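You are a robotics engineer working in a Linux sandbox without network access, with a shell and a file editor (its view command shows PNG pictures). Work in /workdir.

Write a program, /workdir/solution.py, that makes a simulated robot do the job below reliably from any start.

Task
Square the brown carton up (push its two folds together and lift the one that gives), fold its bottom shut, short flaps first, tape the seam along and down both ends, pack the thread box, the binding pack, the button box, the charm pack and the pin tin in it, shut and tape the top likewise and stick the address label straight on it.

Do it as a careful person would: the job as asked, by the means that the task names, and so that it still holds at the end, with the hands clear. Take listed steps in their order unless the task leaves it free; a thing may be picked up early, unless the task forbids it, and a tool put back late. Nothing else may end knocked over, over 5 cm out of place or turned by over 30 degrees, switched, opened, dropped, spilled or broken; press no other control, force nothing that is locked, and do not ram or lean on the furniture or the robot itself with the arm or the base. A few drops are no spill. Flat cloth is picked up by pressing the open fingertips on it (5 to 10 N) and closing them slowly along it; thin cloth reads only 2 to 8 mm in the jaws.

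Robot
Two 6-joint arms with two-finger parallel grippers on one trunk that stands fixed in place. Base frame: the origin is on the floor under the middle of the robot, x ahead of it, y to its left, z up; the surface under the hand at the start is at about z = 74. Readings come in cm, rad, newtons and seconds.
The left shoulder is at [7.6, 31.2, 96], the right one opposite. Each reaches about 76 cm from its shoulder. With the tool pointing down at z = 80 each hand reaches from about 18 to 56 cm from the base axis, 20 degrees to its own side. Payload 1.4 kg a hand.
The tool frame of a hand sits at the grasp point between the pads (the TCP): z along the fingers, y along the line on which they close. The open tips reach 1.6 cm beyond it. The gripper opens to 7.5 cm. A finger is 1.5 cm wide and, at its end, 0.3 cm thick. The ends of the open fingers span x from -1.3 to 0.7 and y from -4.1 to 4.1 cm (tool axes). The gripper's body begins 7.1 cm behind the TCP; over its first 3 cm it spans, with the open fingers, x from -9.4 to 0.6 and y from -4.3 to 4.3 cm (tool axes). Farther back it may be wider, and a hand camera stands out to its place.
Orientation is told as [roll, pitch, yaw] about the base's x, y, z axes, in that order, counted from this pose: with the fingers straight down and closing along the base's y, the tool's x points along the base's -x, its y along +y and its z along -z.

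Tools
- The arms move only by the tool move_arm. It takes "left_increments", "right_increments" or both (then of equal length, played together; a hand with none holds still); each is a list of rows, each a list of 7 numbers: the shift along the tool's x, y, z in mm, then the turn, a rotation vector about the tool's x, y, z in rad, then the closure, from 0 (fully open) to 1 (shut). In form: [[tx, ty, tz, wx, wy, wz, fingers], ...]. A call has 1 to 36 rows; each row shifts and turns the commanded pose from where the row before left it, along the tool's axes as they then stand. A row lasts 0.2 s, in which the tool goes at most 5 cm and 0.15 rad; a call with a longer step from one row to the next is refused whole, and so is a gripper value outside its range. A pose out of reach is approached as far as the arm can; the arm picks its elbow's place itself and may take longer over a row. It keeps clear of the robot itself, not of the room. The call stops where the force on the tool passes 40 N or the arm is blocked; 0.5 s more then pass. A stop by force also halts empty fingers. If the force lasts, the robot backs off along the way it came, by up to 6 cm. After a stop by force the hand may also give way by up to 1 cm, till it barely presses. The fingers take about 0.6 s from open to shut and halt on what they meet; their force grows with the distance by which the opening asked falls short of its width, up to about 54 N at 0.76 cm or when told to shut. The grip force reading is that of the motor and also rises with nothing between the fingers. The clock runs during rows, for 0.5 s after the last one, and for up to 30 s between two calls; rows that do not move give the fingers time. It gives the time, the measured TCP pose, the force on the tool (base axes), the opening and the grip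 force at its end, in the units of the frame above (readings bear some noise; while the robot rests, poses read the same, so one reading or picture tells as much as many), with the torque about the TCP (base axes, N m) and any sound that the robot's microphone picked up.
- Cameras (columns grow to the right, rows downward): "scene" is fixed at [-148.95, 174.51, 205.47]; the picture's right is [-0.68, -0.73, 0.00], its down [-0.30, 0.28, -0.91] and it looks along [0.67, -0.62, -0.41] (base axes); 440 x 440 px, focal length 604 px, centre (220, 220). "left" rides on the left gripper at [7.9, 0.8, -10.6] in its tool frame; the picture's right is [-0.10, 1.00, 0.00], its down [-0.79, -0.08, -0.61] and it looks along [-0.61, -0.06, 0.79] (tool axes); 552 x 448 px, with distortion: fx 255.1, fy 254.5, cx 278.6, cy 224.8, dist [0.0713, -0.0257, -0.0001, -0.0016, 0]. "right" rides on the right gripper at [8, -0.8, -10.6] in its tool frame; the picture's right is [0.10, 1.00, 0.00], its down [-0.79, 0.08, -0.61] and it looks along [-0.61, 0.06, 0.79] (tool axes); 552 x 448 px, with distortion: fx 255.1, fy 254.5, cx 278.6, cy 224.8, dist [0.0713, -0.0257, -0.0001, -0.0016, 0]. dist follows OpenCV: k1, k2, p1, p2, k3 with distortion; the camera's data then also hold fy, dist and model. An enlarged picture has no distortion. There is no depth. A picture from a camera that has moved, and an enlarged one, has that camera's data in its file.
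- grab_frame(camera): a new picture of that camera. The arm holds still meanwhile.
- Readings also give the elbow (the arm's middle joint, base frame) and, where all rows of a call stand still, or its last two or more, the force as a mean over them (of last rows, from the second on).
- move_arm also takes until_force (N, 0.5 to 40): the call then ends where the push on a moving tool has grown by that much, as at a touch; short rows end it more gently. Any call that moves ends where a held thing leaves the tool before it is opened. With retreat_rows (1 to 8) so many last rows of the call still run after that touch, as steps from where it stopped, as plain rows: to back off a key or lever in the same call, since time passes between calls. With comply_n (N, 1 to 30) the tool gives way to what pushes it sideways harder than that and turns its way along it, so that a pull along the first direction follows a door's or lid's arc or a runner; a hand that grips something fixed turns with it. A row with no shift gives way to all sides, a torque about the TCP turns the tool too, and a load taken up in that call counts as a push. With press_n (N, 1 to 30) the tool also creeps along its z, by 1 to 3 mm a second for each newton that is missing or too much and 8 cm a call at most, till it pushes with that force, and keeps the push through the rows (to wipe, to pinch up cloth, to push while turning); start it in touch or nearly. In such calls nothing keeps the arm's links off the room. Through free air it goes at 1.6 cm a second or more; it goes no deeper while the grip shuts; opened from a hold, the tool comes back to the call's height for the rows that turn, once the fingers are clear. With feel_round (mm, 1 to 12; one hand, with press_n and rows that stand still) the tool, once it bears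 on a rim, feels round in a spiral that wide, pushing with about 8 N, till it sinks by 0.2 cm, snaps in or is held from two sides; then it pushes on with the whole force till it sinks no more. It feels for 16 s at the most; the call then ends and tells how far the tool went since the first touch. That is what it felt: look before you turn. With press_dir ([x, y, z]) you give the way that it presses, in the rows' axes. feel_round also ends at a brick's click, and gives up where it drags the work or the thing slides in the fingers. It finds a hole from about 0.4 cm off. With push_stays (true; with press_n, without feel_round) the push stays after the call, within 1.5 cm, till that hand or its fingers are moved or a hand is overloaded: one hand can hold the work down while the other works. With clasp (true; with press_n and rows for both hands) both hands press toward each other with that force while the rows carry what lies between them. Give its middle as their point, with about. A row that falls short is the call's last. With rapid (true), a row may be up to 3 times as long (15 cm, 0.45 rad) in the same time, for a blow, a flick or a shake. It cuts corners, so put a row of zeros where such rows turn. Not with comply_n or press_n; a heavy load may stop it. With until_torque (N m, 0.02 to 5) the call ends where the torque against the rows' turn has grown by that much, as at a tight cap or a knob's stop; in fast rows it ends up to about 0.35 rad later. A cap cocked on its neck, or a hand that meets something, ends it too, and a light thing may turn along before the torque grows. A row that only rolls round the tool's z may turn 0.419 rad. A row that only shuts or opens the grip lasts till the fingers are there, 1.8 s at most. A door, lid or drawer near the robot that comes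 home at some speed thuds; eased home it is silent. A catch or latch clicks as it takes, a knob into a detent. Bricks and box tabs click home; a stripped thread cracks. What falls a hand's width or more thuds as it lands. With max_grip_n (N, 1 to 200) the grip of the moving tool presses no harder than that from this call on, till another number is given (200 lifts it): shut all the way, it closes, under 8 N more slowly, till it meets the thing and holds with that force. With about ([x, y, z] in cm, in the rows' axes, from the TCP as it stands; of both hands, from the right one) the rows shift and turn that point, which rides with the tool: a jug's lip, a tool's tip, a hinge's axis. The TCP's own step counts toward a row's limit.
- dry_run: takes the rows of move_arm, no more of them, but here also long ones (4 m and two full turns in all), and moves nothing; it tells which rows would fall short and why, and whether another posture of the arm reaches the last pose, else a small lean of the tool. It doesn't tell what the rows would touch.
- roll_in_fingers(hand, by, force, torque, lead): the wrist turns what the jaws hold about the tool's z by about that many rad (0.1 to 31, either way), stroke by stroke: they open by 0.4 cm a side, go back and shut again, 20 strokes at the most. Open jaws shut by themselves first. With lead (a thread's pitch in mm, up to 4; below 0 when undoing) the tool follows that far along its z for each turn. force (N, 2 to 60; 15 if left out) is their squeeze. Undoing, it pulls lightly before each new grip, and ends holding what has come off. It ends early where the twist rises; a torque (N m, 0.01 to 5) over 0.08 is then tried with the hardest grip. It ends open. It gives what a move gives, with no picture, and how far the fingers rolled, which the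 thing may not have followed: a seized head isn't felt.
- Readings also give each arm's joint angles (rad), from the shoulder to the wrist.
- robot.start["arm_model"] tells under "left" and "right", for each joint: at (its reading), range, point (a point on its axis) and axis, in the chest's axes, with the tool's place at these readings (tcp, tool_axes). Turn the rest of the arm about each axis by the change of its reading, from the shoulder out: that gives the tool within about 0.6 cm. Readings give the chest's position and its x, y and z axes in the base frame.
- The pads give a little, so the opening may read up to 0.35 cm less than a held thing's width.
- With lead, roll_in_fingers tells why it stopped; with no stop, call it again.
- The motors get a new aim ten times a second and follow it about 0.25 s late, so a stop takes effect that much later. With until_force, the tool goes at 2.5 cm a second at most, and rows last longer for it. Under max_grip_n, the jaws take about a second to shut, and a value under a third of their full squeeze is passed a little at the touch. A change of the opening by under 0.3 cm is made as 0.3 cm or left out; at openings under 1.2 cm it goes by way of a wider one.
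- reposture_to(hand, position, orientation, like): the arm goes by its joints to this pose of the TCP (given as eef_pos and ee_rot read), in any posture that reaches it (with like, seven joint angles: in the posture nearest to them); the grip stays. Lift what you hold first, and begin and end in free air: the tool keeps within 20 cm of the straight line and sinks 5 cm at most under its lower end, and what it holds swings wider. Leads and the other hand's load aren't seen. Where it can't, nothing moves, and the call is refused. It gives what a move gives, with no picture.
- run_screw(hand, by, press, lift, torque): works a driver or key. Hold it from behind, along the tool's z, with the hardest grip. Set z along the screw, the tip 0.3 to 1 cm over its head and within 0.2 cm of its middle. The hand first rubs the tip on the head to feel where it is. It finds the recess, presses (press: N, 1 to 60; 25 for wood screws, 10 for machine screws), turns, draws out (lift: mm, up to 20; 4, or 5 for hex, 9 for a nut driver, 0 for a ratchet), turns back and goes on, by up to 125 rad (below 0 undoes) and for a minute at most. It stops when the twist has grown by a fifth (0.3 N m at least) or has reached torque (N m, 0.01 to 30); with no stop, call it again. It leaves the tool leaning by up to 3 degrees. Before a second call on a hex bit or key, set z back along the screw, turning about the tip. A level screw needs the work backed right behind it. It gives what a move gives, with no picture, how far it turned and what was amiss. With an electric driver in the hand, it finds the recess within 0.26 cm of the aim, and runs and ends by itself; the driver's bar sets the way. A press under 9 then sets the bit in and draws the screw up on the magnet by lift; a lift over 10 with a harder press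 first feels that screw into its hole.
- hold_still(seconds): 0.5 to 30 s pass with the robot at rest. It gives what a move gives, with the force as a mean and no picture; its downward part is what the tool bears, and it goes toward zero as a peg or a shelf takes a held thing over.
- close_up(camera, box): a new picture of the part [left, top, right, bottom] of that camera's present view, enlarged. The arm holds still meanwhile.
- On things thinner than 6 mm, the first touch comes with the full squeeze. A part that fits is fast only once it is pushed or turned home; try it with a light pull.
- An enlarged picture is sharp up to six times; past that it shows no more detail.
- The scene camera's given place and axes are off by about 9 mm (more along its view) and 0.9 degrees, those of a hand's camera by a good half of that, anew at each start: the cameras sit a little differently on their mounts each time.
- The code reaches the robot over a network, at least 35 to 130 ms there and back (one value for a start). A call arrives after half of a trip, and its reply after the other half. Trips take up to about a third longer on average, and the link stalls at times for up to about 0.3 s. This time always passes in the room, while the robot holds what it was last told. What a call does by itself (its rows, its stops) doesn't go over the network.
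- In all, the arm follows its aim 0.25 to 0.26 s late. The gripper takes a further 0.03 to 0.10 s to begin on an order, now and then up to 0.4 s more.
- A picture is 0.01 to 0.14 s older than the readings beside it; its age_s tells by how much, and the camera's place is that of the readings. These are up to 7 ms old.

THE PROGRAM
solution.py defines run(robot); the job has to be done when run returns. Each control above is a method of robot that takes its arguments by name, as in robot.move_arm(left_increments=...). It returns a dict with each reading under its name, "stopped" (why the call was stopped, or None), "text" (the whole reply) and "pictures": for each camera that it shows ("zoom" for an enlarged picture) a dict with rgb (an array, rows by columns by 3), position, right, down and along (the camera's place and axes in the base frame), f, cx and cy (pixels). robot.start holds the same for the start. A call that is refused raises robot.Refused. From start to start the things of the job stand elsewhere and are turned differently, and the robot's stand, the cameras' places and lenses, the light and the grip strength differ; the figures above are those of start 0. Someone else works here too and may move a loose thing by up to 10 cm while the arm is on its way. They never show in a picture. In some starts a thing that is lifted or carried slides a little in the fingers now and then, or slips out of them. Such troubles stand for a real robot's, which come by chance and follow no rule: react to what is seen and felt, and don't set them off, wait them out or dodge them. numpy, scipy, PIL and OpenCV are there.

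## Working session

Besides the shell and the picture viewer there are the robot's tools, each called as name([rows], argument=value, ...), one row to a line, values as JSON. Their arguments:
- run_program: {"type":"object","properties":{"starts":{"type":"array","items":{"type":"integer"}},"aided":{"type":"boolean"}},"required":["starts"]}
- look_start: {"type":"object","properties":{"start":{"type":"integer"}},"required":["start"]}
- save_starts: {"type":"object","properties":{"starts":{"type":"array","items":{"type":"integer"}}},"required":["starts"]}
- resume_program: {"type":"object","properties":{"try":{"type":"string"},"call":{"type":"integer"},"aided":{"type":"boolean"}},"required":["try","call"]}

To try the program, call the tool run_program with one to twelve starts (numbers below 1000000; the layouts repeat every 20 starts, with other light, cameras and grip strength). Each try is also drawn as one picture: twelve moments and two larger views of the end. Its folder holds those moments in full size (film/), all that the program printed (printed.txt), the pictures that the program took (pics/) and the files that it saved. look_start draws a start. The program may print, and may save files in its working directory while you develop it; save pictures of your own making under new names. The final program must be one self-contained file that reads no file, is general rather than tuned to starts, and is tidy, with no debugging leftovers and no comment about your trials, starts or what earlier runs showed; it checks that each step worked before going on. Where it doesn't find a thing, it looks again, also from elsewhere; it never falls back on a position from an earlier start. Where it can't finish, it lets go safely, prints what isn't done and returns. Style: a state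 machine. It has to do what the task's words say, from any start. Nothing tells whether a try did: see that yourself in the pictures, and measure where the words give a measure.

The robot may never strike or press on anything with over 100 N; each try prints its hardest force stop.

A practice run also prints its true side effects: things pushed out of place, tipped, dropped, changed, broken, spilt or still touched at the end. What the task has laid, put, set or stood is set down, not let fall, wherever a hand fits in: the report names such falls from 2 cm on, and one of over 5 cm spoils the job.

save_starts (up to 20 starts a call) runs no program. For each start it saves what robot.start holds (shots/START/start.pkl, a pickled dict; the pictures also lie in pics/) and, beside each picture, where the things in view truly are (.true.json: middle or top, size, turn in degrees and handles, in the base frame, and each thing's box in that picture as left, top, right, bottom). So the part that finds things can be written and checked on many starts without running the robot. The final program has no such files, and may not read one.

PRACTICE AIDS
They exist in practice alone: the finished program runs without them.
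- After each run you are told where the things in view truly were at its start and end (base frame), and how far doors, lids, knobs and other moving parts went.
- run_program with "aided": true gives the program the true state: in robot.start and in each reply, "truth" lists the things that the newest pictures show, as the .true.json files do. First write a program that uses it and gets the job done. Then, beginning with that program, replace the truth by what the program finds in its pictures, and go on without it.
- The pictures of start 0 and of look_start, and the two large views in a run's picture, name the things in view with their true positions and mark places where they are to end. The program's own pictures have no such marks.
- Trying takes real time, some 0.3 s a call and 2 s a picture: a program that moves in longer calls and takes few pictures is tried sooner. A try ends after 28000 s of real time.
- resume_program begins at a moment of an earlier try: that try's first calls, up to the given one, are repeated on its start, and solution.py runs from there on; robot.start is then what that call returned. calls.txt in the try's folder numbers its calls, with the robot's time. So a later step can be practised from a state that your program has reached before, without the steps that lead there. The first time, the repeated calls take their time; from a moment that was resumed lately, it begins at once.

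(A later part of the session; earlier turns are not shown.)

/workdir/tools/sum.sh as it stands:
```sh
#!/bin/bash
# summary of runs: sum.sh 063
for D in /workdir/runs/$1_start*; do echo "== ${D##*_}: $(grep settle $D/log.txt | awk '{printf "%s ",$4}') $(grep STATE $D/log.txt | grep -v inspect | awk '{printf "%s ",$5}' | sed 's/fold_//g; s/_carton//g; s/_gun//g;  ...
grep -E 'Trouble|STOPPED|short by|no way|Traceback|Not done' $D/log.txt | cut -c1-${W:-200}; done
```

run_program(starts=[54,55,56,57,58,59,60,61,62,63,64,65], aided=true)

```text
start 54: the program ran to its end; ended at 1379 s after 664 calls; force stops 0; side effects: none; picture: runs/080_start54/film.png
truly, at the start (base frame, cm): thread box middle [56.0, 25.0, 76.1], turned -90.0 degrees; brown carton inside top [35.0, -8.5, 82.3], turned -90.0 degrees; binding pack middle [47.0, 25.0, 75.6], turned -90.0 degrees; button box middle [38.0, 26.0, 75.9], turned -90.0 degrees; charm pack middle [53.0, 14.3, 75.8], turned -90.0 degrees; pin tin middle [41.0, 14.5, 75.7], turned -90.0 degrees; address label middle [59.9, -31.0, 81.5], turned -90.0 degrees; brown carton left bottom flap middle [30.8, -5.0, 74.8], turned to 0.0 degrees (shut 90.0, open 0.0); brown carton front bottom flap middle [30.4, -8.5, 74.2], turned to 0.0 degrees (shut 90.0, open 0.0); brown carton left wall middle [39.5, -5.0, 74.8], turned to 2.0 degrees (shut 90.0, open 0.0); brown carton back bottom flap middle [30.4, -24.5, 75.1], turned to 0.0 degrees (shut 90.0, open 0.0); brown carton right bottom flap middle [30.8, -28.0, 74.5], turned to -0.0 degrees (shut 90.0, open 0.0); brown carton back wall middle [39.5, -24.5, 75.1], turned to 178.0 degrees (shut 90.0, open 0.0); brown carton left top flap middle [48.2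, -5.0, 74.8], turned to 0.0 degrees (shut 90.0, open 0.0); brown carton front top flap middle [48.6, -8.5, 74.2], turned to 0.0 degrees (shut 90.0, open 0.0); brown carton right wall middle [39.5, -28.0, 74.5], turned to 2.0 degrees (shut 90.0, open 0.0)
truly, at the end (base frame, cm): brown carton middle [43.5, 3.5, 79.2], turned -12.0 degrees; address label middle [40.9, -8.6, 84.5], turned -102.0 degrees; red tape gun middle [45.4, -47.3, 76.9], turned 0.0 degrees; order board middle [47.0, 20.5, 74.3], turned -90.0 degrees; brown carton back wall middle [40.2, -12.6, 79.2], turned to 90.4 degrees (shut 90.0, open 0.0); label feeder middle [62.5, -31.0, 77.7], turned -90.0 degrees; brown carton back top flap middle [41.1, -8.6, 84.3], turned to 90.3 degrees (shut 90.0, open 0.0)
truly, parts that move: brown carton left bottom flap turns from 90 (shut) to 0 (open) degrees: 0 at the start, 0 to 152.4 on the way, 89.7 at the end; brown carton front bottom flap turns from 90 (shut) to 0 (open) degrees: 0 at the start, -2.4 to 90.3 on the way, 90 at the end; brown carton left wall turns from 90 (shut) to 0 (open) degrees: 2 at the start, 2 to 97.4 on the way, 89.6 at the end; brown carton back bottom flap turns from 90 (shut) to 0 (open) degrees: 0 at the start, -2.6 to 90.4 on the way, 90 at the end; brown carton right bottom flap turns from 90 (shut) to 0 (open) degrees: -0 at the start, -0 to 155.3 on the way, 89.7 at the end; brown carton back wall turns from 90 (shut) to 0 (open) degrees: 178 at the start, 45 to 178 on the way, 90.4 at the end; brown carton left top flap turns from 90 (shut) to 0 (open) degrees: 0 at the start, 0 to 137.9 on the way, 90 at the end; brown carton front top flap turns from 90 (shut) to 0 (open) degrees: 0 at the start, -2.1 to 90.3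 on the way, 90.1 at the end

start 55: the program ran to its end; ended at 1328 s after 666 calls; force stops 0; side effects: none; picture: runs/080_start55/film.png
truly, at the start (base frame, cm): thread box middle [56.0, 25.0, 76.1], turned -90.0 degrees; brown carton inside top [35.0, -8.5, 82.3], turned -90.0 degrees; binding pack middle [47.0, 25.0, 75.6], turned -90.0 degrees; button box middle [38.0, 26.0, 75.9], turned -90.0 degrees; charm pack middle [53.0, 14.3, 75.8], turned -90.0 degrees; pin tin middle [41.0, 14.5, 75.7], turned -90.0 degrees; address label middle [59.9, -31.0, 81.5], turned -90.0 degrees; brown carton front bottom flap middle [30.4, -8.5, 74.2], turned to 0.0 degrees (shut 90.0, open 0.0); brown carton left bottom flap middle [30.8, -5.0, 74.8], turned to 0.0 degrees (shut 90.0, open 0.0); brown carton left wall middle [39.5, -5.0, 74.8], turned to 2.0 degrees (shut 90.0, open 0.0); brown carton back bottom flap middle [30.4, -24.5, 75.1], turned to 0.0 degrees (shut 90.0, open 0.0); brown carton back wall middle [39.5, -24.5, 75.1], turned to 178.0 degrees (shut 90.0, open 0.0); brown carton right bottom flap middle [30.8, -28.0, 74.5], turned to -0.0 degrees (shut 90.0, open 0.0); brown carton left top flap middle [48.2, -5.0, 74.8], turned to 0.0 degrees (shut 90.0, open 0.0); brown carton front top flap middle [48.6, -8.5, 74.2], turned to 0.0 degrees (shut 90.0, open 0.0); brown carton right wall middle [39.5, -28.0, 74.5], turned to 2.0 degrees (shut 90.0, open 0.0)
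truly, at the end (base frame, cm): brown carton middle [44.8, 4.1, 79.2], turned -14.0 degrees; address label middle [41.9, -7.6, 84.5], turned -104.0 degrees; red tape gun middle [44.9, -46.7, 76.9], turned 0.0 degrees; order board middle [47.0, 20.5, 74.3], turned -90.0 degrees; label feeder middle [62.5, -31.0, 77.7], turned -90.0 degrees; brown carton back wall middle [41.0, -11.8, 79.2], turned to 90.4 degrees (shut 90.0, open 0.0); brown carton back top flap middle [42.0, -7.9, 84.3], turned to 90.2 degrees (shut 90.0, open 0.0)
truly, parts that move: brown carton front bottom flap turns from 90 (shut) to 0 (open) degrees: 0 at the start, -2.4 to 90.3 on the way, 90.1 at the end; brown carton left bottom flap turns from 90 (shut) to 0 (open) degrees: 0 at the start, 0 to 152.2 on the way, 89.7 at the end; brown carton left wall turns from 90 (shut) to 0 (open) degrees: 2 at the start, 2 to 96.3 on the way, 89.6 at the end; brown carton back bottom flap turns from 90 (shut) to 0 (open) degrees: 0 at the start, -3 to 90.3 on the way, 90 at the end; brown carton back wall turns from 90 (shut) to 0 (open) degrees: 178 at the start, 45 to 178 on the way, 90.4 at the end; brown carton right bottom flap turns from 90 (shut) to 0 (open) degrees: -0 at the start, -0 to 149.4 on the way, 89.7 at the end; brown carton left top flap turns from 90 (shut) to 0 (open) degrees: 0 at the start, 0 to 137.9 on the way, 89.9 at the end; brown carton front top flap turns from 90 (shut) to 0 (open) degrees: 0 at the start, -2.1 to 90.3 on the way, 90.1 at the end

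start 56: the program ran to its end; ended at 1382 s after 693 calls; force stops 0; side effects: none; picture: runs/080_start56/film.png
truly, at the start (base frame, cm): brown carton middle [39.5, -8.5, 74.2], turned -90.0 degrees; thread box middle [56.0, 25.0, 76.1], turned -90.0 degrees; brown carton inside top [35.0, -8.5, 82.3], turned -90.0 degrees; binding pack middle [47.0, 25.0, 75.6], turned -90.0 degrees; button box middle [38.0, 26.0, 75.9], turned -90.0 degrees; charm pack middle [53.0, 14.3, 75.8], turned -90.0 degrees; pin tin middle [41.0, 14.5, 75.7], turned -90.0 degrees; address label middle [59.9, -31.0, 81.5], turned -90.0 degrees; brown carton front bottom flap middle [30.4, -8.5, 74.2], turned to 0.0 degrees (shut 90.0, open 0.0); brown carton left bottom flap middle [30.8, -5.0, 74.8], turned to 0.0 degrees (shut 90.0, open 0.0); brown carton back bottom flap middle [30.4, -24.5, 75.1], turned to 0.0 degrees (shut 90.0, open 0.0); brown carton left wall middle [39.5, -5.0, 74.8], turned to 2.0 degrees (shut 90.0, open 0.0); brown carton back wall middle [39.5, -24.5, 75.1], turned to 178.0 degrees (shut 90.0, open 0.0); brown carton right bottom flap middle [30.8, -28.0, 74.5], turned to -0.0 degrees (shut 90.0, open 0.0); brown carton right wall middle [39.5, -28.0, 74.5], turned to 2.0 degrees (shut 90.0, open 0.0); brown carton front top flap middle [48.6, -8.5, 74.2], turned to 0.0 degrees (shut 90.0, open 0.0)
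truly, at the end (base frame, cm): brown carton middle [43.5, 3.4, 79.2], turned -14.0 degrees; address label middle [40.1, -8.5, 84.5], turned -104.0 degrees; red tape gun middle [45.0, -47.2, 76.9], turned 0.0 degrees; order board middle [47.0, 20.5, 74.3], turned -90.0 degrees; brown carton back wall middle [39.7, -12.6, 79.2], turned to 90.4 degrees (shut 90.0, open 0.0); label feeder middle [62.5, -31.0, 77.7], turned -90.0 degrees; brown carton back top flap middle [40.6, -8.6, 84.3], turned to 90.2 degrees (shut 90.0, open 0.0)
truly, parts that move: brown carton front bottom flap turns from 90 (shut) to 0 (open) degrees: 0 at the start, -1.8 to 90.3 on the way, 90 at the end; brown carton left bottom flap turns from 90 (shut) to 0 (open) degrees: 0 at the start, 0 to 151.6 on the way, 89.7 at the end; brown carton back bottom flap turns from 90 (shut) to 0 (open) degrees: 0 at the start, -3.3 to 90.3 on the way, 90 at the end; brown carton left wall turns from 90 (shut) to 0 (open) degrees: 2 at the start, 2 to 96.5 on the way, 89.6 at the end; brown carton back wall turns from 90 (shut) to 0 (open) degrees: 178 at the start, 45 to 178 on the way, 90.4 at the end; brown carton right bottom flap turns from 90 (shut) to 0 (open) degrees: -0 at the start, -0 to 151.5 on the way, 89.7 at the end; brown carton right wall turns from 90 (shut) to 0 (open) degrees: 2 at the start, 2 to 135 on the way, 89.6 at the end; brown carton front top flap turns from 90 (shut) to 0 (open) degrees: 0 at the start, -2.1 to 90.3 on the way, 90.1 at the end
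Trouble in pack: the hand missed the binding pack.

start 57: the program ran to its end; ended at 1362 s after 656 calls; force stops 0; side effects: none; picture: runs/080_start57/film.png
truly, at the start (base frame, cm): brown carton middle [39.5, -8.5, 74.2], turned -90.0 degrees; thread box middle [56.0, 25.0, 76.1], turned -90.0 degrees; brown carton inside top [35.0, -8.5, 82.3], turned -90.0 degrees; binding pack middle [47.0, 25.0, 75.6], turned -90.0 degrees; button box middle [38.0, 26.0, 75.9], turned -90.0 degrees; charm pack middle [53.0, 14.3, 75.8], turned -90.0 degrees; pin tin middle [41.0, 14.5, 75.7], turned -90.0 degrees; address label middle [59.9, -31.0, 81.5], turned -90.0 degrees; red tape gun middle [44.9, -47.0, 76.9], turned 0.0 degrees; brown carton right bottom flap middle [30.8, -28.0, 74.5], turned to -0.0 degrees (shut 90.0, open 0.0); brown carton right wall middle [39.5, -28.0, 74.5], turned to 2.0 degrees (shut 90.0, open 0.0); brown carton back bottom flap middle [30.4, -24.5, 75.1], turned to 0.0 degrees (shut 90.0, open 0.0); brown carton back wall middle [39.5, -24.5, 75.1], turned to 178.0 degrees (shut 90.0, open 0.0); brown carton right top flap middle [48.2, -28.0, 74.5], turned to -0.0 degrees (shut 90.0, open 0.0); brown carton back top flap middle [48.6, -24.5, 75.1], turned to 0.0 degrees (shut 90.0, open 0.0); label feeder middle [62.5, -31.0, 77.7], turned -90.0 degrees
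truly, at the end (base frame, cm): brown carton middle [43.2, 3.3, 79.2], turned -16.0 degrees; address label middle [39.9, -8.7, 84.5], turned -106.0 degrees; red tape gun middle [44.8, -47.0, 76.9], turned 0.0 degrees; order board middle [47.0, 20.5, 74.3], turned -90.0 degrees; brown carton back wall middle [38.9, -12.5, 79.2], turned to 90.5 degrees (shut 90.0, open 0.0); label feeder middle [62.5, -31.0, 77.7], turned -90.0 degrees; brown carton back top flap middle [40.0, -8.6, 84.3], turned to 90.2 degrees (shut 90.0, open 0.0)
truly, parts that move: brown carton right bottom flap turns from 90 (shut) to 0 (open) degrees: -0 at the start, -0 to 156.1 on the way, 89.7 at the end; brown carton right wall turns from 90 (shut) to 0 (open) degrees: 2 at the start, 2 to 135 on the way, 89.5 at the end; brown carton back bottom flap turns from 90 (shut) to 0 (open) degrees: 0 at the start, -3.3 to 90.4 on the way, 90 at the end; brown carton back wall turns from 90 (shut) to 0 (open) degrees: 178 at the start, 45 to 178 on the way, 90.5 at the end; brown carton right top flap turns from 90 (shut) to 0 (open) degrees: -0 at the start, -0 to 143.5 on the way, 89.9 at the end; brown carton back top flap turns from 90 (shut) to 0 (open) degrees: 0 at the start, 0 to 90.3 on the way, 90.2 at the end; brown carton front bottom flap turns from 90 (shut) to 0 (open) degrees: 0 at the start, -1.5 to 90.3 on the way, 90 at the end; brown carton left wall turns from 90 (shut) to 0 (open) degrees: 2 at the start, 2 to 96.1 on the way, 89.5 at the end

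start 58: the program ran to its end; ended at 1297 s after 640 calls; force stops 0; side effects: none; picture: runs/080_start58/film.png
truly, at the start (base frame, cm): brown carton middle [39.5, -8.5, 74.2], turned -90.0 degrees; thread box middle [56.0, 25.0, 76.1], turned -90.0 degrees; brown carton inside top [35.0, -8.5, 82.3], turned -90.0 degrees; binding pack middle [47.0, 25.0, 75.6], turned -90.0 degrees; button box middle [38.0, 26.0, 75.9], turned -90.0 degrees; charm pack middle [53.0, 14.3, 75.8], turned -90.0 degrees; pin tin middle [41.0, 14.5, 75.7], turned -90.0 degrees; address label middle [59.9, -31.0, 81.5], turned -90.0 degrees; brown carton front bottom flap middle [30.4, -8.5, 74.2], turned to 0.0 degrees (shut 90.0, open 0.0); brown carton back bottom flap middle [30.4, -24.5, 75.1], turned to 0.0 degrees (shut 90.0, open 0.0); brown carton left bottom flap middle [30.8, -5.0, 74.8], turned to 0.0 degrees (shut 90.0, open 0.0); brown carton back wall middle [39.5, -24.5, 75.1], turned to 178.0 degrees (shut 90.0, open 0.0); brown carton left wall middle [39.5, -5.0, 74.8], turned to 2.0 degrees (shut 90.0, open 0.0); brown carton front top flap middle [48.6, -8.5, 74.2], turned to 0.0 degrees (shut 90.0, open 0.0); brown carton left top flap middle [48.2, -5.0, 74.8], turned to 0.0 degrees (shut 90.0, open 0.0); brown carton back top flap middle [48.6, -24.5, 75.1], turned to 0.0 degrees (shut 90.0, open 0.0)
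truly, at the end (base frame, cm): brown carton middle [45.0, 3.4, 79.2], turned -15.0 degrees; address label middle [42.0, -8.4, 84.5], turned -105.0 degrees; red tape gun middle [45.0, -47.1, 76.9], turned 0.0 degrees; order board middle [47.0, 20.5, 74.3], turned -90.0 degrees; brown carton back wall middle [41.0, -12.4, 79.2], turned to 90.4 degrees (shut 90.0, open 0.0); label feeder middle [62.5, -31.0, 77.7], turned -90.0 degrees; brown carton back top flap middle [42.0, -8.5, 84.3], turned to 90.2 degrees (shut 90.0, open 0.0)
truly, parts that move: brown carton front bottom flap turns from 90 (shut) to 0 (open) degrees: 0 at the start, -1.5 to 90.3 on the way, 90 at the end; brown carton back bottom flap turns from 90 (shut) to 0 (open) degrees: 0 at the start, -3.3 to 90.4 on the way, 90 at the end; brown carton left bottom flap turns from 90 (shut) to 0 (open) degrees: 0 at the start, 0 to 152.5 on the way, 89.7 at the end; brown carton back wall turns from 90 (shut) to 0 (open) degrees: 178 at the start, 45 to 178 on the way, 90.4 at the end; brown carton left wall turns from 90 (shut) to 0 (open) degrees: 2 at the start, 2 to 135 on the way, 89.6 at the end; brown carton front top flap turns from 90 (shut) to 0 (open) degrees: 0 at the start, -2.1 to 90.3 on the way, 90.1 at the end; brown carton left top flap turns from 90 (shut) to 0 (open) degrees: 0 at the start, 0 to 137.9 on the way, 89.9 at the end; brown carton back top flap turns from 90 (shut) to 0 (open) degrees: 0 at the start, 0 to 90.3 on the way, 90.2 at the end

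start 59: the program ran to its end; ended at 1385 s after 665 calls; force stops 0; side effects: none; picture: runs/080_start59/film.png
truly, at the start (base frame, cm): thread box middle [56.0, 25.0, 76.1], turned -90.0 degrees; brown carton inside top [35.0, -8.5, 82.3], turned -90.0 degrees; binding pack middle [47.0, 25.0, 75.6], turned -90.0 degrees; button box middle [38.0, 26.0, 75.9], turned -90.0 degrees; charm pack middle [53.0, 14.3, 75.8], turned -90.0 degrees; pin tin middle [41.0, 14.5, 75.7], turned -90.0 degrees; address label middle [59.9, -31.0, 81.5], turned -90.0 degrees; brown carton front bottom flap middle [30.4, -8.5, 74.2], turned to 0.0 degrees (shut 90.0, open 0.0); brown carton back bottom flap middle [30.4, -24.5, 75.1], turned to 0.0 degrees (shut 90.0, open 0.0); brown carton left bottom flap middle [30.8, -5.0, 74.8], turned to 0.0 degrees (shut 90.0, open 0.0); brown carton back wall middle [39.5, -24.5, 75.1], turned to 178.0 degrees (shut 90.0, open 0.0); brown carton left wall middle [39.5, -5.0, 74.8], turned to 2.0 degrees (shut 90.0, open 0.0); brown carton right bottom flap middle [30.8, -28.0, 74.5], turned to -0.0 degrees (shut 90.0, open 0.0); brown carton right wall middle [39.5, -28.0, 74.5], turned to 2.0 degrees (shut 90.0, open 0.0); brown carton front top flap middle [48.6, -8.5, 74.2], turned to 0.0 degrees (shut 90.0, open 0.0); brown carton left top flap middle [48.2, -5.0, 74.8], turned to 0.0 degrees (shut 90.0, open 0.0)
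truly, at the end (base frame, cm): brown carton middle [44.0, 3.4, 79.2], turned -14.0 degrees; address label middle [40.9, -8.1, 84.5], turned -104.0 degrees; red tape gun middle [44.9, -46.8, 76.9], turned 0.0 degrees; order board middle [47.0, 20.5, 74.3], turned -90.0 degrees; brown carton back wall middle [40.1, -12.4, 79.2], turned to 90.5 degrees (shut 90.0, open 0.0); label feeder middle [62.5, -31.0, 77.7], turned -90.0 degrees; brown carton back top flap middle [41.1, -8.5, 84.3], turned to 90.3 degrees (shut 90.0, open 0.0)
truly, parts that move: brown carton front bottom flap turns from 90 (shut) to 0 (open) degrees: 0 at the start, -2.2 to 90.4 on the way, 90 at the end; brown carton back bottom flap turns from 90 (shut) to 0 (open) degrees: 0 at the start, -2.5 to 90.4 on the way, 90 at the end; brown carton left bottom flap turns from 90 (shut) to 0 (open) degrees: 0 at the start, 0 to 152.3 on the way, 89.7 at the end; brown carton back wall turns from 90 (shut) to 0 (open) degrees: 178 at the start, 45 to 178 on the way, 90.5 at the end; brown carton left wall turns from 90 (shut) to 0 (open) degrees: 2 at the start, 2 to 95.1 on the way, 89.5 at the end; brown carton right bottom flap turns from 90 (shut) to 0 (open) degrees: -0 at the start, -0 to 155.3 on the way, 89.7 at the end; brown carton right wall turns from 90 (shut) to 0 (open) degrees: 2 at the start, 2 to 135 on the way, 89.5 at the end; brown carton front top flap turns from 90 (shut) to 0 (open) degrees: 0 at the start, -2.2 to 90.3 on the way, 90.1 at the end

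start 60: the program ran to its end; ended at 1365 s after 680 calls; force stops 0; side effects: none; picture: runs/080_start60/film.png
truly, at the start (base frame, cm): thread box middle [58.1, 22.6, 76.1], turned -103.0 degrees; brown carton inside top [37.8, -9.6, 82.3], turned -92.0 degrees; binding pack middle [49.4, 24.6, 75.6], turned -103.0 degrees; button box middle [40.9, 27.7, 75.9], turned -103.0 degrees; charm pack middle [52.8, 12.8, 75.8], turned -103.0 degrees; pin tin middle [41.1, 15.8, 75.7], turned -103.0 degrees; address label middle [60.0, -30.3, 81.5], turned -102.0 degrees; red tape gun middle [44.8, -47.2, 76.9], turned 2.0 degrees; brown carton right bottom flap middle [33.0, -29.0, 74.5], turned to -0.0 degrees (shut 90.0, open 0.0); brown carton back bottom flap middle [32.7, -25.5, 75.1], turned to 0.0 degrees (shut 90.0, open 0.0); brown carton right wall middle [41.7, -29.3, 74.5], turned to 2.0 degrees (shut 90.0, open 0.0); brown carton back wall middle [41.8, -25.7, 75.1], turned to 178.0 degrees (shut 90.0, open 0.0); brown carton right top flap middle [50.5, -29.5, 74.5], turned to -0.0 degrees (shut 90.0, open 0.0); brown carton back top flap middle [51.0, -26.0, 75.1], turned to 0.0 degrees (shut 90.0, open 0.0); order board middle [48.4, 20.2, 74.3], turned -103.0 degrees
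truly, at the end (base frame, cm): brown carton middle [43.5, 4.4, 79.2], turned -12.0 degrees; address label middle [41.1, -7.5, 84.5], turned -101.0 degrees; red tape gun middle [44.8, -47.2, 76.9], turned 1.0 degrees; order board middle [48.4, 20.2, 74.3], turned -103.0 degrees; brown carton back wall middle [40.7, -11.7, 79.2], turned to 91.9 degrees (shut 90.0, open 0.0); label feeder middle [62.6, -30.8, 77.7], turned -102.0 degrees; brown carton back top flap middle [41.5, -7.8, 84.3], turned to 90.2 degrees (shut 90.0, open 0.0)
truly, parts that move: brown carton right bottom flap turns from 90 (shut) to 0 (open) degrees: -0 at the start, -0 to 150.1 on the way, 89.7 at the end; brown carton back bottom flap turns from 90 (shut) to 0 (open) degrees: 0 at the start, -2.1 to 90.3 on the way, 90 at the end; brown carton right wall turns from 90 (shut) to 0 (open) degrees: 2 at the start, 2 to 135 on the way, 88.1 at the end; brown carton back wall turns from 90 (shut) to 0 (open) degrees: 178 at the start, 45 to 178 on the way, 91.9 at the end; brown carton right top flap turns from 90 (shut) to 0 (open) degrees: -0 at the start, -0 to 143.4 on the way, 89.9 at the end; brown carton back top flap turns from 90 (shut) to 0 (open) degrees: 0 at the start, 0 to 90.3 on the way, 90.2 at the end; brown carton front bottom flap turns from 90 (shut) to 0 (open) degrees: 0 at the start, -1.9 to 90.4 on the way, 90 at the end; brown carton left bottom flap turns from 90 (shut) to 0 (open) degrees: 0 at the start, 0 to 152.7 on the way, 89.7 at the end

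start 61: the program ran to its end; ended at 1427 s after 688 calls; force stops 0; side effects: none; picture: runs/080_start61/film.png
truly, at the start (base frame, cm): thread box middle [56.9, 26.5, 76.1], turned -91.0 degrees; brown carton inside top [32.6, -10.9, 82.3], turned -81.0 degrees; binding pack middle [47.9, 26.6, 75.6], turned -91.0 degrees; button box middle [38.9, 27.8, 75.9], turned -91.0 degrees; charm pack middle [53.7, 15.8, 75.8], turned -91.0 degrees; pin tin middle [41.7, 16.2, 75.7], turned -91.0 degrees; address label middle [62.3, -30.8, 81.5], turned -81.0 degrees; brown carton back wall middle [39.4, -26.0, 75.1], turned to 178.0 degrees (shut 90.0, open 0.0); brown carton back bottom flap middle [30.4, -27.4, 75.1], turned to 0.0 degrees (shut 90.0, open 0.0); brown carton right wall middle [39.9, -29.5, 74.5], turned to 2.0 degrees (shut 90.0, open 0.0); brown carton back top flap middle [48.4, -24.7, 75.1], turned to 0.0 degrees (shut 90.0, open 0.0); brown carton right bottom flap middle [31.3, -30.8, 74.5], turned to -0.0 degrees (shut 90.0, open 0.0); brown carton left wall middle [36.5, -6.8, 74.8], turned to 2.0 degrees (shut 90.0, open 0.0); brown carton front bottom flap middle [28.0, -11.6, 74.2], turned to 0.0 degrees (shut 90.0, open 0.0); brown carton front top flap middle [46.0, -8.9, 74.2], turned to 0.0 degrees (shut 90.0, open 0.0); brown carton left bottom flap middle [27.8, -8.1, 74.8], turned to 0.0 degrees (shut 90.0, open 0.0)
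truly, at the end (base frame, cm): brown carton middle [44.8, 4.1, 79.2], turned -13.0 degrees; address label middle [41.9, -7.3, 84.5], turned -102.0 degrees; red tape gun middle [44.2, -46.7, 76.9], turned -2.0 degrees; order board middle [47.8, 22.1, 74.3], turned -91.0 degrees; brown carton back wall middle [41.2, -11.9, 79.2], turned to 90.5 degrees (shut 90.0, open 0.0); brown carton back top flap middle [42.1, -8.0, 84.3], turned to 90.1 degrees (shut 90.0, open 0.0); label feeder middle [64.8, -30.3, 77.7], turned -81.0 degrees
truly, parts that move: brown carton back wall turns from 90 (shut) to 0 (open) degrees: 178 at the start, 45 to 178 on the way, 90.5 at the end; brown carton back bottom flap turns from 90 (shut) to 0 (open) degrees: 0 at the start, -2.2 to 90.3 on the way, 90 at the end; brown carton right wall turns from 90 (shut) to 0 (open) degrees: 2 at the start, 2 to 135 on the way, 89.5 at the end; brown carton back top flap turns from 90 (shut) to 0 (open) degrees: 0 at the start, 0 to 90.3 on the way, 90.1 at the end; brown carton right bottom flap turns from 90 (shut) to 0 (open) degrees: -0 at the start, -0 to 150.7 on the way, 89.7 at the end; brown carton left wall turns from 90 (shut) to 0 (open) degrees: 2 at the start, 2 to 95.1 on the way, 89.5 at the end; brown carton front bottom flap turns from 90 (shut) to 0 (open) degrees: 0 at the start, -2.2 to 90.3 on the way, 90 at the end; brown carton front top flap turns from 90 (shut) to 0 (open) degrees: 0 at the start, -2.2 to 90.3 on the way, 90.1 at the end

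start 62: the program ran to its end; ended at 1405 s after 697 calls; force stops 0; side effects: none; picture: runs/080_start62/film.png
truly, at the start (base frame, cm): brown carton middle [41.9, -9.5, 74.2], turned -107.0 degrees; thread box middle [56.3, 24.6, 76.1], turned -89.0 degrees; brown carton inside top [37.6, -8.2, 82.3], turned -107.0 degrees; binding pack middle [47.3, 24.5, 75.6], turned -89.0 degrees; button box middle [38.3, 25.4, 75.9], turned -89.0 degrees; charm pack middle [53.4, 13.9, 75.8], turned -89.0 degrees; pin tin middle [41.4, 14.0, 75.7], turned -89.0 degrees; address label middle [62.1, -31.2, 81.5], turned -104.0 degrees; brown carton back wall middle [37.2, -24.8, 75.1], turned to 178.0 degrees (shut 90.0, open 0.0); brown carton back bottom flap middle [28.5, -22.1, 75.1], turned to 0.0 degrees (shut 90.0, open 0.0); brown carton right bottom flap middle [27.8, -25.6, 74.5], turned to -0.0 degrees (shut 90.0, open 0.0); brown carton front bottom flap middle [33.2, -6.8, 74.2], turned to 0.0 degrees (shut 90.0, open 0.0); brown carton left wall middle [42.9, -6.2, 74.8], turned to 2.0 degrees (shut 90.0, open 0.0); brown carton left bottom flap middle [34.6, -3.6, 74.8], turned to 0.0 degrees (shut 90.0, open 0.0); brown carton back top flap middle [45.9, -27.5, 75.1], turned to 0.0 degrees (shut 90.0, open 0.0); brown carton front top flap middle [50.6, -12.2, 74.2], turned to 0.0 degrees (shut 90.0, open 0.0)
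truly, at the end (base frame, cm): brown carton middle [42.8, 4.4, 79.2], turned -12.0 degrees; address label middle [40.4, -7.5, 84.5], turned -102.0 degrees; red tape gun middle [45.2, -47.6, 76.9], turned 0.0 degrees; order board middle [47.3, 20.0, 74.3], turned -89.0 degrees; brown carton back wall middle [39.4, -11.6, 79.2], turned to 90.4 degrees (shut 90.0, open 0.0); brown carton back top flap middle [40.3, -7.6, 84.3], turned to 90.3 degrees (shut 90.0, open 0.0); label feeder middle [64.6, -31.8, 77.7], turned -104.0 degrees
truly, parts that move: brown carton back wall turns from 90 (shut) to 0 (open) degrees: 178 at the start, 45 to 178 on the way, 90.4 at the end; brown carton back bottom flap turns from 90 (shut) to 0 (open) degrees: 0 at the start, -2.7 to 90.5 on the way, 90 at the end; brown carton right bottom flap turns from 90 (shut) to 0 (open) degrees: -0 at the start, -0 to 160.5 on the way, 89.7 at the end; brown carton front bottom flap turns from 90 (shut) to 0 (open) degrees: 0 at the start, -2 to 90.4 on the way, 90 at the end; brown carton left wall turns from 90 (shut) to 0 (open) degrees: 2 at the start, 2 to 94.8 on the way, 89.6 at the end; brown carton left bottom flap turns from 90 (shut) to 0 (open) degrees: 0 at the start, 0 to 152.4 on the way, 89.7 at the end; brown carton back top flap turns from 90 (shut) to 0 (open) degrees: 0 at the start, 0 to 90.4 on the way, 90.3 at the end; brown carton front top flap turns from 90 (shut) to 0 (open) degrees: 0 at the start, -2.1 to 90.3 on the way, 90.1 at the end

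start 63: the program ran to its end; ended at 1393 s after 679 calls; force stops 0; side effects: none; picture: runs/080_start63/film.png
truly, at the start (base frame, cm): brown carton middle [36.3, -10.1, 74.2], turned -96.0 degrees; thread box middle [57.3, 25.7, 76.1], turned -94.0 degrees; brown carton inside top [31.9, -9.6, 82.3], turned -96.0 degrees; binding pack middle [48.3, 26.4, 75.6], turned -94.0 degrees; button box middle [39.4, 28.1, 75.9], turned -94.0 degrees; charm pack middle [53.5, 15.3, 75.8], turned -94.0 degrees; pin tin middle [41.6, 16.4, 75.7], turned -94.0 degrees; address label middle [59.4, -30.1, 81.5], turned -114.0 degrees; order board middle [48.0, 21.9, 74.3], turned -94.0 degrees; brown carton left bottom flap middle [28.0, -5.7, 74.8], turned to 0.0 degrees (shut 90.0, open 0.0); brown carton front bottom flap middle [27.2, -9.1, 74.2], turned to 0.0 degrees (shut 90.0, open 0.0); brown carton left wall middle [36.7, -6.6, 74.8], turned to 2.0 degrees (shut 90.0, open 0.0); brown carton back bottom flap middle [25.5, -25.0, 75.1], turned to 0.0 degrees (shut 90.0, open 0.0); brown carton back wall middle [34.5, -26.0, 75.1], turned to 178.0 degrees (shut 90.0, open 0.0); brown carton left top flap middle [45.4, -7.6, 74.8], turned to 0.0 degrees (shut 90.0, open 0.0); brown carton front top flap middle [45.4, -11.1, 74.2], turned to 0.0 degrees (shut 90.0, open 0.0)
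truly, at the end (base frame, cm): brown carton middle [43.8, 3.5, 79.2], turned -15.0 degrees; address label middle [40.6, -8.0, 84.5], turned -103.0 degrees; red tape gun middle [44.9, -47.2, 76.9], turned 1.0 degrees; order board middle [48.0, 21.9, 74.3], turned -94.0 degrees; brown carton back wall middle [39.5, -12.3, 79.2], turned to 90.5 degrees (shut 90.0, open 0.0); label feeder middle [61.8, -31.2, 77.7], turned -114.0 degrees; brown carton back top flap middle [40.6, -8.4, 84.3], turned to 90.2 degrees (shut 90.0, open 0.0)
truly, parts that move: brown carton left bottom flap turns from 90 (shut) to 0 (open) degrees: 0 at the start, 0 to 152.3 on the way, 89.7 at the end; brown carton front bottom flap turns from 90 (shut) to 0 (open) degrees: 0 at the start, -2.3 to 90.3 on the way, 90 at the end; brown carton left wall turns from 90 (shut) to 0 (open) degrees: 2 at the start, 2 to 95.3 on the way, 89.5 at the end; brown carton back bottom flap turns from 90 (shut) to 0 (open) degrees: 0 at the start, -2.1 to 90.4 on the way, 90 at the end; brown carton back wall turns from 90 (shut) to 0 (open) degrees: 178 at the start, 45 to 178 on the way, 90.5 at the end; brown carton left top flap turns from 90 (shut) to 0 (open) degrees: 0 at the start, 0 to 137.9 on the way, 89.9 at the end; brown carton front top flap turns from 90 (shut) to 0 (open) degrees: 0 at the start, -2.1 to 90.3 on the way, 90.1 at the end; brown carton back top flap turns from 90 (shut) to 0 (open) degrees: 0 at the start, 0 to 90.3 on the way, 90.2 at the end

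start 64: the program ran to its end; ended at 1394 s after 682 calls; force stops 0; side effects: none; picture: runs/080_start64/film.png
truly, at the start (base frame, cm): brown carton middle [37.5, -6.2, 74.2], turned -102.0 degrees; thread box middle [56.0, 25.0, 76.1], turned -90.0 degrees; brown carton inside top [33.2, -5.2, 82.3], turned -102.0 degrees; binding pack middle [47.0, 25.0, 75.6], turned -90.0 degrees; button box middle [38.0, 26.0, 75.9], turned -90.0 degrees; charm pack middle [53.0, 14.3, 75.8], turned -90.0 degrees; pin tin middle [41.0, 14.5, 75.7], turned -90.0 degrees; address label middle [58.2, -29.9, 81.5], turned -87.0 degrees; order board middle [47.0, 20.5, 74.3], turned -90.0 degrees; brown carton left bottom flap middle [29.7, -0.9, 74.8], turned to 0.0 degrees (shut 90.0, open 0.0); brown carton left wall middle [38.2, -2.7, 74.8], turned to 2.0 degrees (shut 90.0, open 0.0); red tape gun middle [43.4, -46.8, 76.9], turned 8.0 degrees; brown carton front bottom flap middle [28.6, -4.3, 74.2], turned to 0.0 degrees (shut 90.0, open 0.0); brown carton left top flap middle [46.8, -4.5, 74.8], turned to 0.0 degrees (shut 90.0, open 0.0); brown carton right wall middle [33.5, -25.3, 74.5], turned to 2.0 degrees (shut 90.0, open 0.0); brown carton right bottom flap middle [25.0, -23.4, 74.5], turned to -0.0 degrees (shut 90.0, open 0.0)
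truly, at the end (base frame, cm): brown carton middle [43.7, 3.1, 79.2], turned -12.0 degrees; address label middle [41.2, -8.7, 84.5], turned -102.0 degrees; red tape gun middle [43.9, -47.1, 76.9], turned 7.0 degrees; order board middle [47.0, 20.5, 74.3], turned -90.0 degrees; brown carton back wall middle [40.7, -13.0, 79.2], turned to 91.9 degrees (shut 90.0, open 0.0); label feeder middle [60.8, -29.7, 77.7], turned -86.0 degrees; brown carton back top flap middle [41.6, -9.0, 84.3], turned to 90.3 degrees (shut 90.0, open 0.0)
truly, parts that move: brown carton left bottom flap turns from 90 (shut) to 0 (open) degrees: 0 at the start, 0 to 152 on the way, 89.7 at the end; brown carton left wall turns from 90 (shut) to 0 (open) degrees: 2 at the start, 2 to 135 on the way, 88.1 at the end; brown carton front bottom flap turns from 90 (shut) to 0 (open) degrees: 0 at the start, -1.9 to 90.3 on the way, 90 at the end; brown carton left top flap turns from 90 (shut) to 0 (open) degrees: 0 at the start, 0 to 151.6 on the way, 90.9 at the end; brown carton right wall turns from 90 (shut) to 0 (open) degrees: 2 at the start, 2 to 90.8 on the way, 88.2 at the end; brown carton right bottom flap turns from 90 (shut) to 0 (open) degrees: -0 at the start, -0 to 151.7 on the way, 89.7 at the end; brown carton right top flap turns from 90 (shut) to 0 (open) degrees: -0 at the start, -0 to 143.5 on the way, 90 at the end; brown carton back wall turns from 90 (shut) to 0 (open) degrees: 178 at the start, 45 to 178 on the way, 91.9 at the end

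start 65: the program ran to its end; ended at 1380 s after 680 calls; force stops 0; side effects: none; picture: runs/080_start65/film.png
truly, at the start (base frame, cm): brown carton middle [43.6, -6.7, 74.2], turned -124.0 degrees; thread box middle [56.0, 25.0, 76.1], turned -90.0 degrees; brown carton inside top [39.9, -4.2, 82.3], turned -124.0 degrees; binding pack middle [47.0, 25.0, 75.6], turned -90.0 degrees; button box middle [38.0, 26.0, 75.9], turned -90.0 degrees; charm pack middle [53.0, 14.3, 75.8], turned -90.0 degrees; pin tin middle [41.0, 14.5, 75.7], turned -90.0 degrees; address label middle [57.5, -28.7, 81.5], turned -94.0 degrees; brown carton back bottom flap middle [27.0, -14.8, 75.1], turned to 0.0 degrees (shut 90.0, open 0.0); brown carton back wall middle [34.5, -19.9, 75.1], turned to 178.0 degrees (shut 90.0, open 0.0); brown carton right bottom flap middle [25.4, -17.9, 74.5], turned to -0.0 degrees (shut 90.0, open 0.0); brown carton right wall middle [32.6, -22.8, 74.5], turned to 2.0 degrees (shut 90.0, open 0.0); brown carton front bottom flap middle [36.1, -1.6, 74.2], turned to 0.0 degrees (shut 90.0, open 0.0); brown carton left bottom flap middle [38.4, 1.1, 74.8], turned to 0.0 degrees (shut 90.0, open 0.0); brown carton back top flap middle [42.1, -25.1, 75.1], turned to 0.0 degrees (shut 90.0, open 0.0); brown carton left wall middle [45.6, -3.8, 74.8], turned to 2.0 degrees (shut 90.0, open 0.0)
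truly, at the end (base frame, cm): brown carton middle [43.6, 3.8, 79.2], turned -11.0 degrees; address label middle [41.4, -8.0, 84.5], turned -101.0 degrees; red tape gun middle [44.6, -49.2, 76.9], turned 0.0 degrees; order board middle [47.0, 20.5, 74.3], turned -90.0 degrees; label feeder middle [60.1, -28.8, 77.7], turned -94.0 degrees; brown carton back wall middle [40.6, -12.3, 79.2], turned to 90.4 degrees (shut 90.0, open 0.0); brown carton back top flap middle [41.4, -8.3, 84.3], turned to 90.2 degrees (shut 90.0, open 0.0)
truly, parts that move: brown carton back bottom flap turns from 90 (shut) to 0 (open) degrees: 0 at the start, -2.8 to 90.3 on the way, 90 at the end; brown carton back wall turns from 90 (shut) to 0 (open) degrees: 178 at the start, 45 to 178 on the way, 90.4 at the end; brown carton right bottom flap turns from 90 (shut) to 0 (open) degrees: -0 at the start, -0 to 150.7 on the way, 89.7 at the end; brown carton right wall turns from 90 (shut) to 0 (open) degrees: 2 at the start, 2 to 135 on the way, 89.6 at the end; brown carton front bottom flap turns from 90 (shut) to 0 (open) degrees: 0 at the start, -1.7 to 90.3 on the way, 90.1 at the end; brown carton left bottom flap turns from 90 (shut) to 0 (open) degrees: 0 at the start, 0 to 152.2 on the way, 89.7 at the end; brown carton back top flap turns from 90 (shut) to 0 (open) degrees: 0 at the start, 0 to 90.3 on the way, 90.2 at the end; brown carton left wall turns from 90 (shut) to 0 (open) degrees: 2 at the start, 2 to 96.8 on the way, 89.6 at the end
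```

```bash
cd /workdir; tools/sum.sh 080; python3 tools/margins.py 080; grep -B12 -A25 "missed the binding" runs/080_start56/log.txt | cut -c1-200
```

```text
== start54: ooooo-oooooooooooo  square stand short move long tape check_tape turn_over stand pack look_in shove look_in pack look_in shove look_in pack look_in pack look_in pack look_in move short long tape check_tape align label check_label return return rest 
== start55: ooooo-ooooooooooo-  square stand short move long tape check_tape turn_over stand pack look_in shove look_in pack look_in shove look_in pack look_in pack look_in pack look_in move short long tape check_tape align label check_label return return rest 
== start56: ooooo-ooooooooooo-  square stand short long move tape check_tape turn_over stand pack look_in shove look_in pack recover pack look_in shove look_in pack look_in pack look_in pack look_in move short long tape check_tape align label check_label return return rest 
319 PRINT Trouble in pack: the hand missed the binding pack.
== start57: ooooo-oooooooooooo  square stand short move long tape check_tape turn_over stand pack look_in shove look_in pack look_in shove look_in pack look_in pack look_in pack look_in move short long tape check_tape align label check_label return return rest 
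== start58: ooooo-oooooooxooo-  square stand short long tape check_tape turn_over stand pack look_in shove look_in pack look_in shove look_in pack look_in pack look_in pack look_in move short long tape check_tape align label check_label return return rest 
== start59: ooooo-oo-ooooooooo  square stand short move long tape check_tape turn_over stand pack look_in shove look_in pack look_in shove look_in pack look_in pack look_in pack look_in move short long tape check_tape align label check_label return return rest 
== start60: oxoooxoooooooooooo  align square stand short move long tape check_tape turn_over stand pack look_in shove look_in pack look_in shove look_in pack look_in pack look_in pack look_in move short long tape check_tape align label check_label return return rest 
== start61: ooooo-oooooooooooo  align square stand short move long tape check_tape turn_over stand pack look_in shove look_in pack look_in shove look_in pack look_in pack look_in pack look_in move short long tape check_tape align label check_label return return rest 
== start62: oxoooooo-oooooooo-  align square stand short move long tape check_tape turn_over slide stand pack look_in shove look_in pack look_in shove look_in pack look_in pack look_in pack look_in move short long tape check_tape align label check_label return return rest 
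== start63: oooooooooooooooooo  align square stand short move long tape check_tape turn_over stand pack look_in shove look_in pack look_in shove look_in pack look_in pack look_in pack look_in move short long tape check_tape align label check_label return return rest 
== start64: oooooooooooo-ooooo  align square stand short move long tape check_tape turn_over stand pack look_in shove look_in pack look_in shove look_in pack look_in pack look_in pack look_in move short long tape check_tape align label check_label return return rest 
== start65: oooooooooooooooooo  align square stand short move long tape check_tape turn_over stand pack look_in shove look_in pack look_in shove look_in pack look_in pack look_in pack look_in move short long tape check_tape align label check_label return return rest 
carton q 323 med 0.89 0.47@080_62:275 0.48@080_62:275 0.77@080_62:275 0.77@080_62:275 0.80@080_55:112 0.82@080_55:234 0.82@080_55:238
carton err 321 med 0.12 0.28@080_54:113 0.28@080_58:99 0.28@080_57:113 0.27@080_61:119 0.27@080_54:99 0.25@080_55:99 0.25@080_56:77
carton yaw err 321 med 0.23 1.33@080_55:112 1.32@080_55:77 1.16@080_55:153 1.13@080_62:174 1.11@080_62:117 0.97@080_62:131 0.92@080_62:95
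gun share 82 med 0.85 0.49@080_62:693 0.51@080_54:658 0.51@080_54:660 0.54@080_62:691 0.54@080_64:678 0.61@080_62:691 0.67@080_62:693
label share 36 med 0.93 0.90@080_54:604 0.90@080_60:624 0.90@080_61:633 0.90@080_64:624 0.91@080_55:610 0.91@080_56:637 0.91@080_57:27
tape min 24 med 21.50 5.00@080_65:257 8.00@080_55:234 9.00@080_57:231 9.00@080_59:234 9.00@080_64:253 11.00@080_62:256 14.00@080_62:611
tape unseen 24 med 0.00 0.00@080_65:599 0.00@080_65:257 0.00@080_64:596 0.00@080_64:253 0.00@080_63:596 0.00@080_63:255 0.00@080_62:611
roller miss 565 med 0.60 1.59@080_56:186 1.44@080_60:544 1.28@080_59:538 1.15@080_59:540 1.12@080_56:567 1.12@080_61:238 1.12@080_64:234
roller aside 565 med 0.09 0.82@080_61:238 0.71@080_64:234 0.65@080_62:590 0.59@080_63:236 0.58@080_58:202 0.52@080_65:238 0.51@080_62:237
shut 24 med 0.35 0.14@080_56:166 0.18@080_62:184 0.20@080_56:535 0.21@080_65:527 0.23@080_65:184 0.25@080_55:163 0.25@080_62:538
cut 24 med 52.00 52.00@080_65:584 52.00@080_65:242 52.00@080_64:581 52.00@080_64:238 52.00@080_63:581 52.00@080_63:240 52.00@080_62:596
down 60 med -0.27 -0.96@080_56:432 -0.94@080_55:411 -0.82@080_57:400 -0.81@080_59:404 -0.80@080_65:428 -0.73@080_54:404 -0.73@080_60:423
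grasp 61 med -0.10 -0.37@080_55:356 -0.36@080_55:316 -0.33@080_64:294 -0.32@080_57:309 -0.32@080_58:262 -0.32@080_58:298 -0.32@080_63:415
flap open 46 med 0.26 0.24@080_62:122 0.24@080_62:293 0.24@080_62:453 0.24@080_62:86 0.25@080_54:263 0.25@080_54:422 0.25@080_58:246
patch gain 84 med 15.97 5.06@080_58:327 5.69@080_56:369 5.75@080_54:344 5.75@080_63:361 5.88@080_62:374 6.00@080_55:345 6.12@080_57:338
297    patch thread box 16.44 0.00 -4.50
297 STATE 2 5 shove 1
303 STATE 2 5 inspect 5
308 carton stands (43.15 -6.99 150.2) sh -2 fl (-0 1 0 -1) un (90 90 90 90) q 0.89 | err (0.07 0.08 0.02) sh 0 (-0 1 -1 -0) res 0.08
308 STATE 2 5 look_in 2
310    inside thread(1.7 3.5 -3.1 3.8 3) moved (-0.07 -0.08 0)
310    patch thread box 15.38 0.00 -2.50
310 STATE 2 4 pack 1
313    find binding pack (48.13 25.36 82.78) 66 0.62 0.31 -0.76 NONE err None true (47 25 75.6) -90.00 tilt 0
313    find button box (35.79 25.59 179.1) 19 0.65 0.56 -0.76 NONE err None true (38 26 75.9) -90.00 tilt 0
318 grasp (0.01 0 -0.12) (0.05 -0.52 -1.06)
319 binding pack 0.00
319 PRINT Trouble in pack: the hand missed the binding pack.
319 STATE 2 4 recover 1
328 carton stands (43.13 -6.88 150.3) sh -2 fl (-0 2 0 -0) un (90 90 90 90) q 0.90 | err (0.05 0.19 0.09) sh 0 (-0 2 -1 0) res 0.08
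328 STATE 2 4 inspect 1
332 carton stands (43.16 -6.99 150.3) sh -2 fl (-0 1 0 -1) un (90 90 90 90) q 0.89 | err (0.07 0.08 0.07) sh 0 (-0 1 -1 -0) res 0.08
332 STATE 2 4 pack 2
335    find button box (37.1 26.37 89.37) 20 0.69 0.41 -0.72 NONE err None true (38 26 75.9) -90.00 tilt 0
340 grasp (-0.02 -0.04 -0.07) (0.11 -0.23 -0.95)
341 binding pack 4.33
345    in hand binding pack (-0.15 -0.07 0.07 -1.2 -0.53) 0.86 | err (0.25 0 -0.16) 1.30
347 down (-0.06 -0.18 -0.36) 4.41
349 STATE 2 4 inspect 2
354 carton stands (43.14 -6.98 150.3) sh -2 fl (-0 2 0 -1) un (90 90 90 90) q 0.89 | err (0.05 0.09 0.08) sh 0 (-0 2 -1 0) res 0.08
354 STATE 2 4 look_in 1
356    inside thread(1.7 3.5 -3.1 3.8 3) binding(-0.1 -3.5 -3.6 -0.2 0) moved (-0.05 -0.09 0)
356    patch binding pack 6.56 0.00 -4.50
356 STATE 2 4 shove 1
362 STATE 2 4 inspect 3
367 carton stands (43.15 -6.99 150.3) sh -2 fl (-0 2 0 -1) un (90 90 90 90) q 0.89 | err (0.07 0.06 0.03) sh 0 (-0 2 -1 -0) res 0.09
367 STATE 2 4 look_in 2
369    inside thread(1.7 3.5 -3.1 3.7 3) binding(2 -3.8 -3.7 -5.3 3) moved (-0.07 -0.06 0)
369    patch binding pack 5.69 0.00 -2.25
369 STATE 2 3 pack 1
372    find button box (35.8 25.51 0.49) 19 0.61 0.55 -0.74 NONE err None true (38 26 75.9) -90.00 tilt 0
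377 grasp (0.03 -0.22 -0.06) (0.3 -0.95 -2.09)
378 button box 4.07
```

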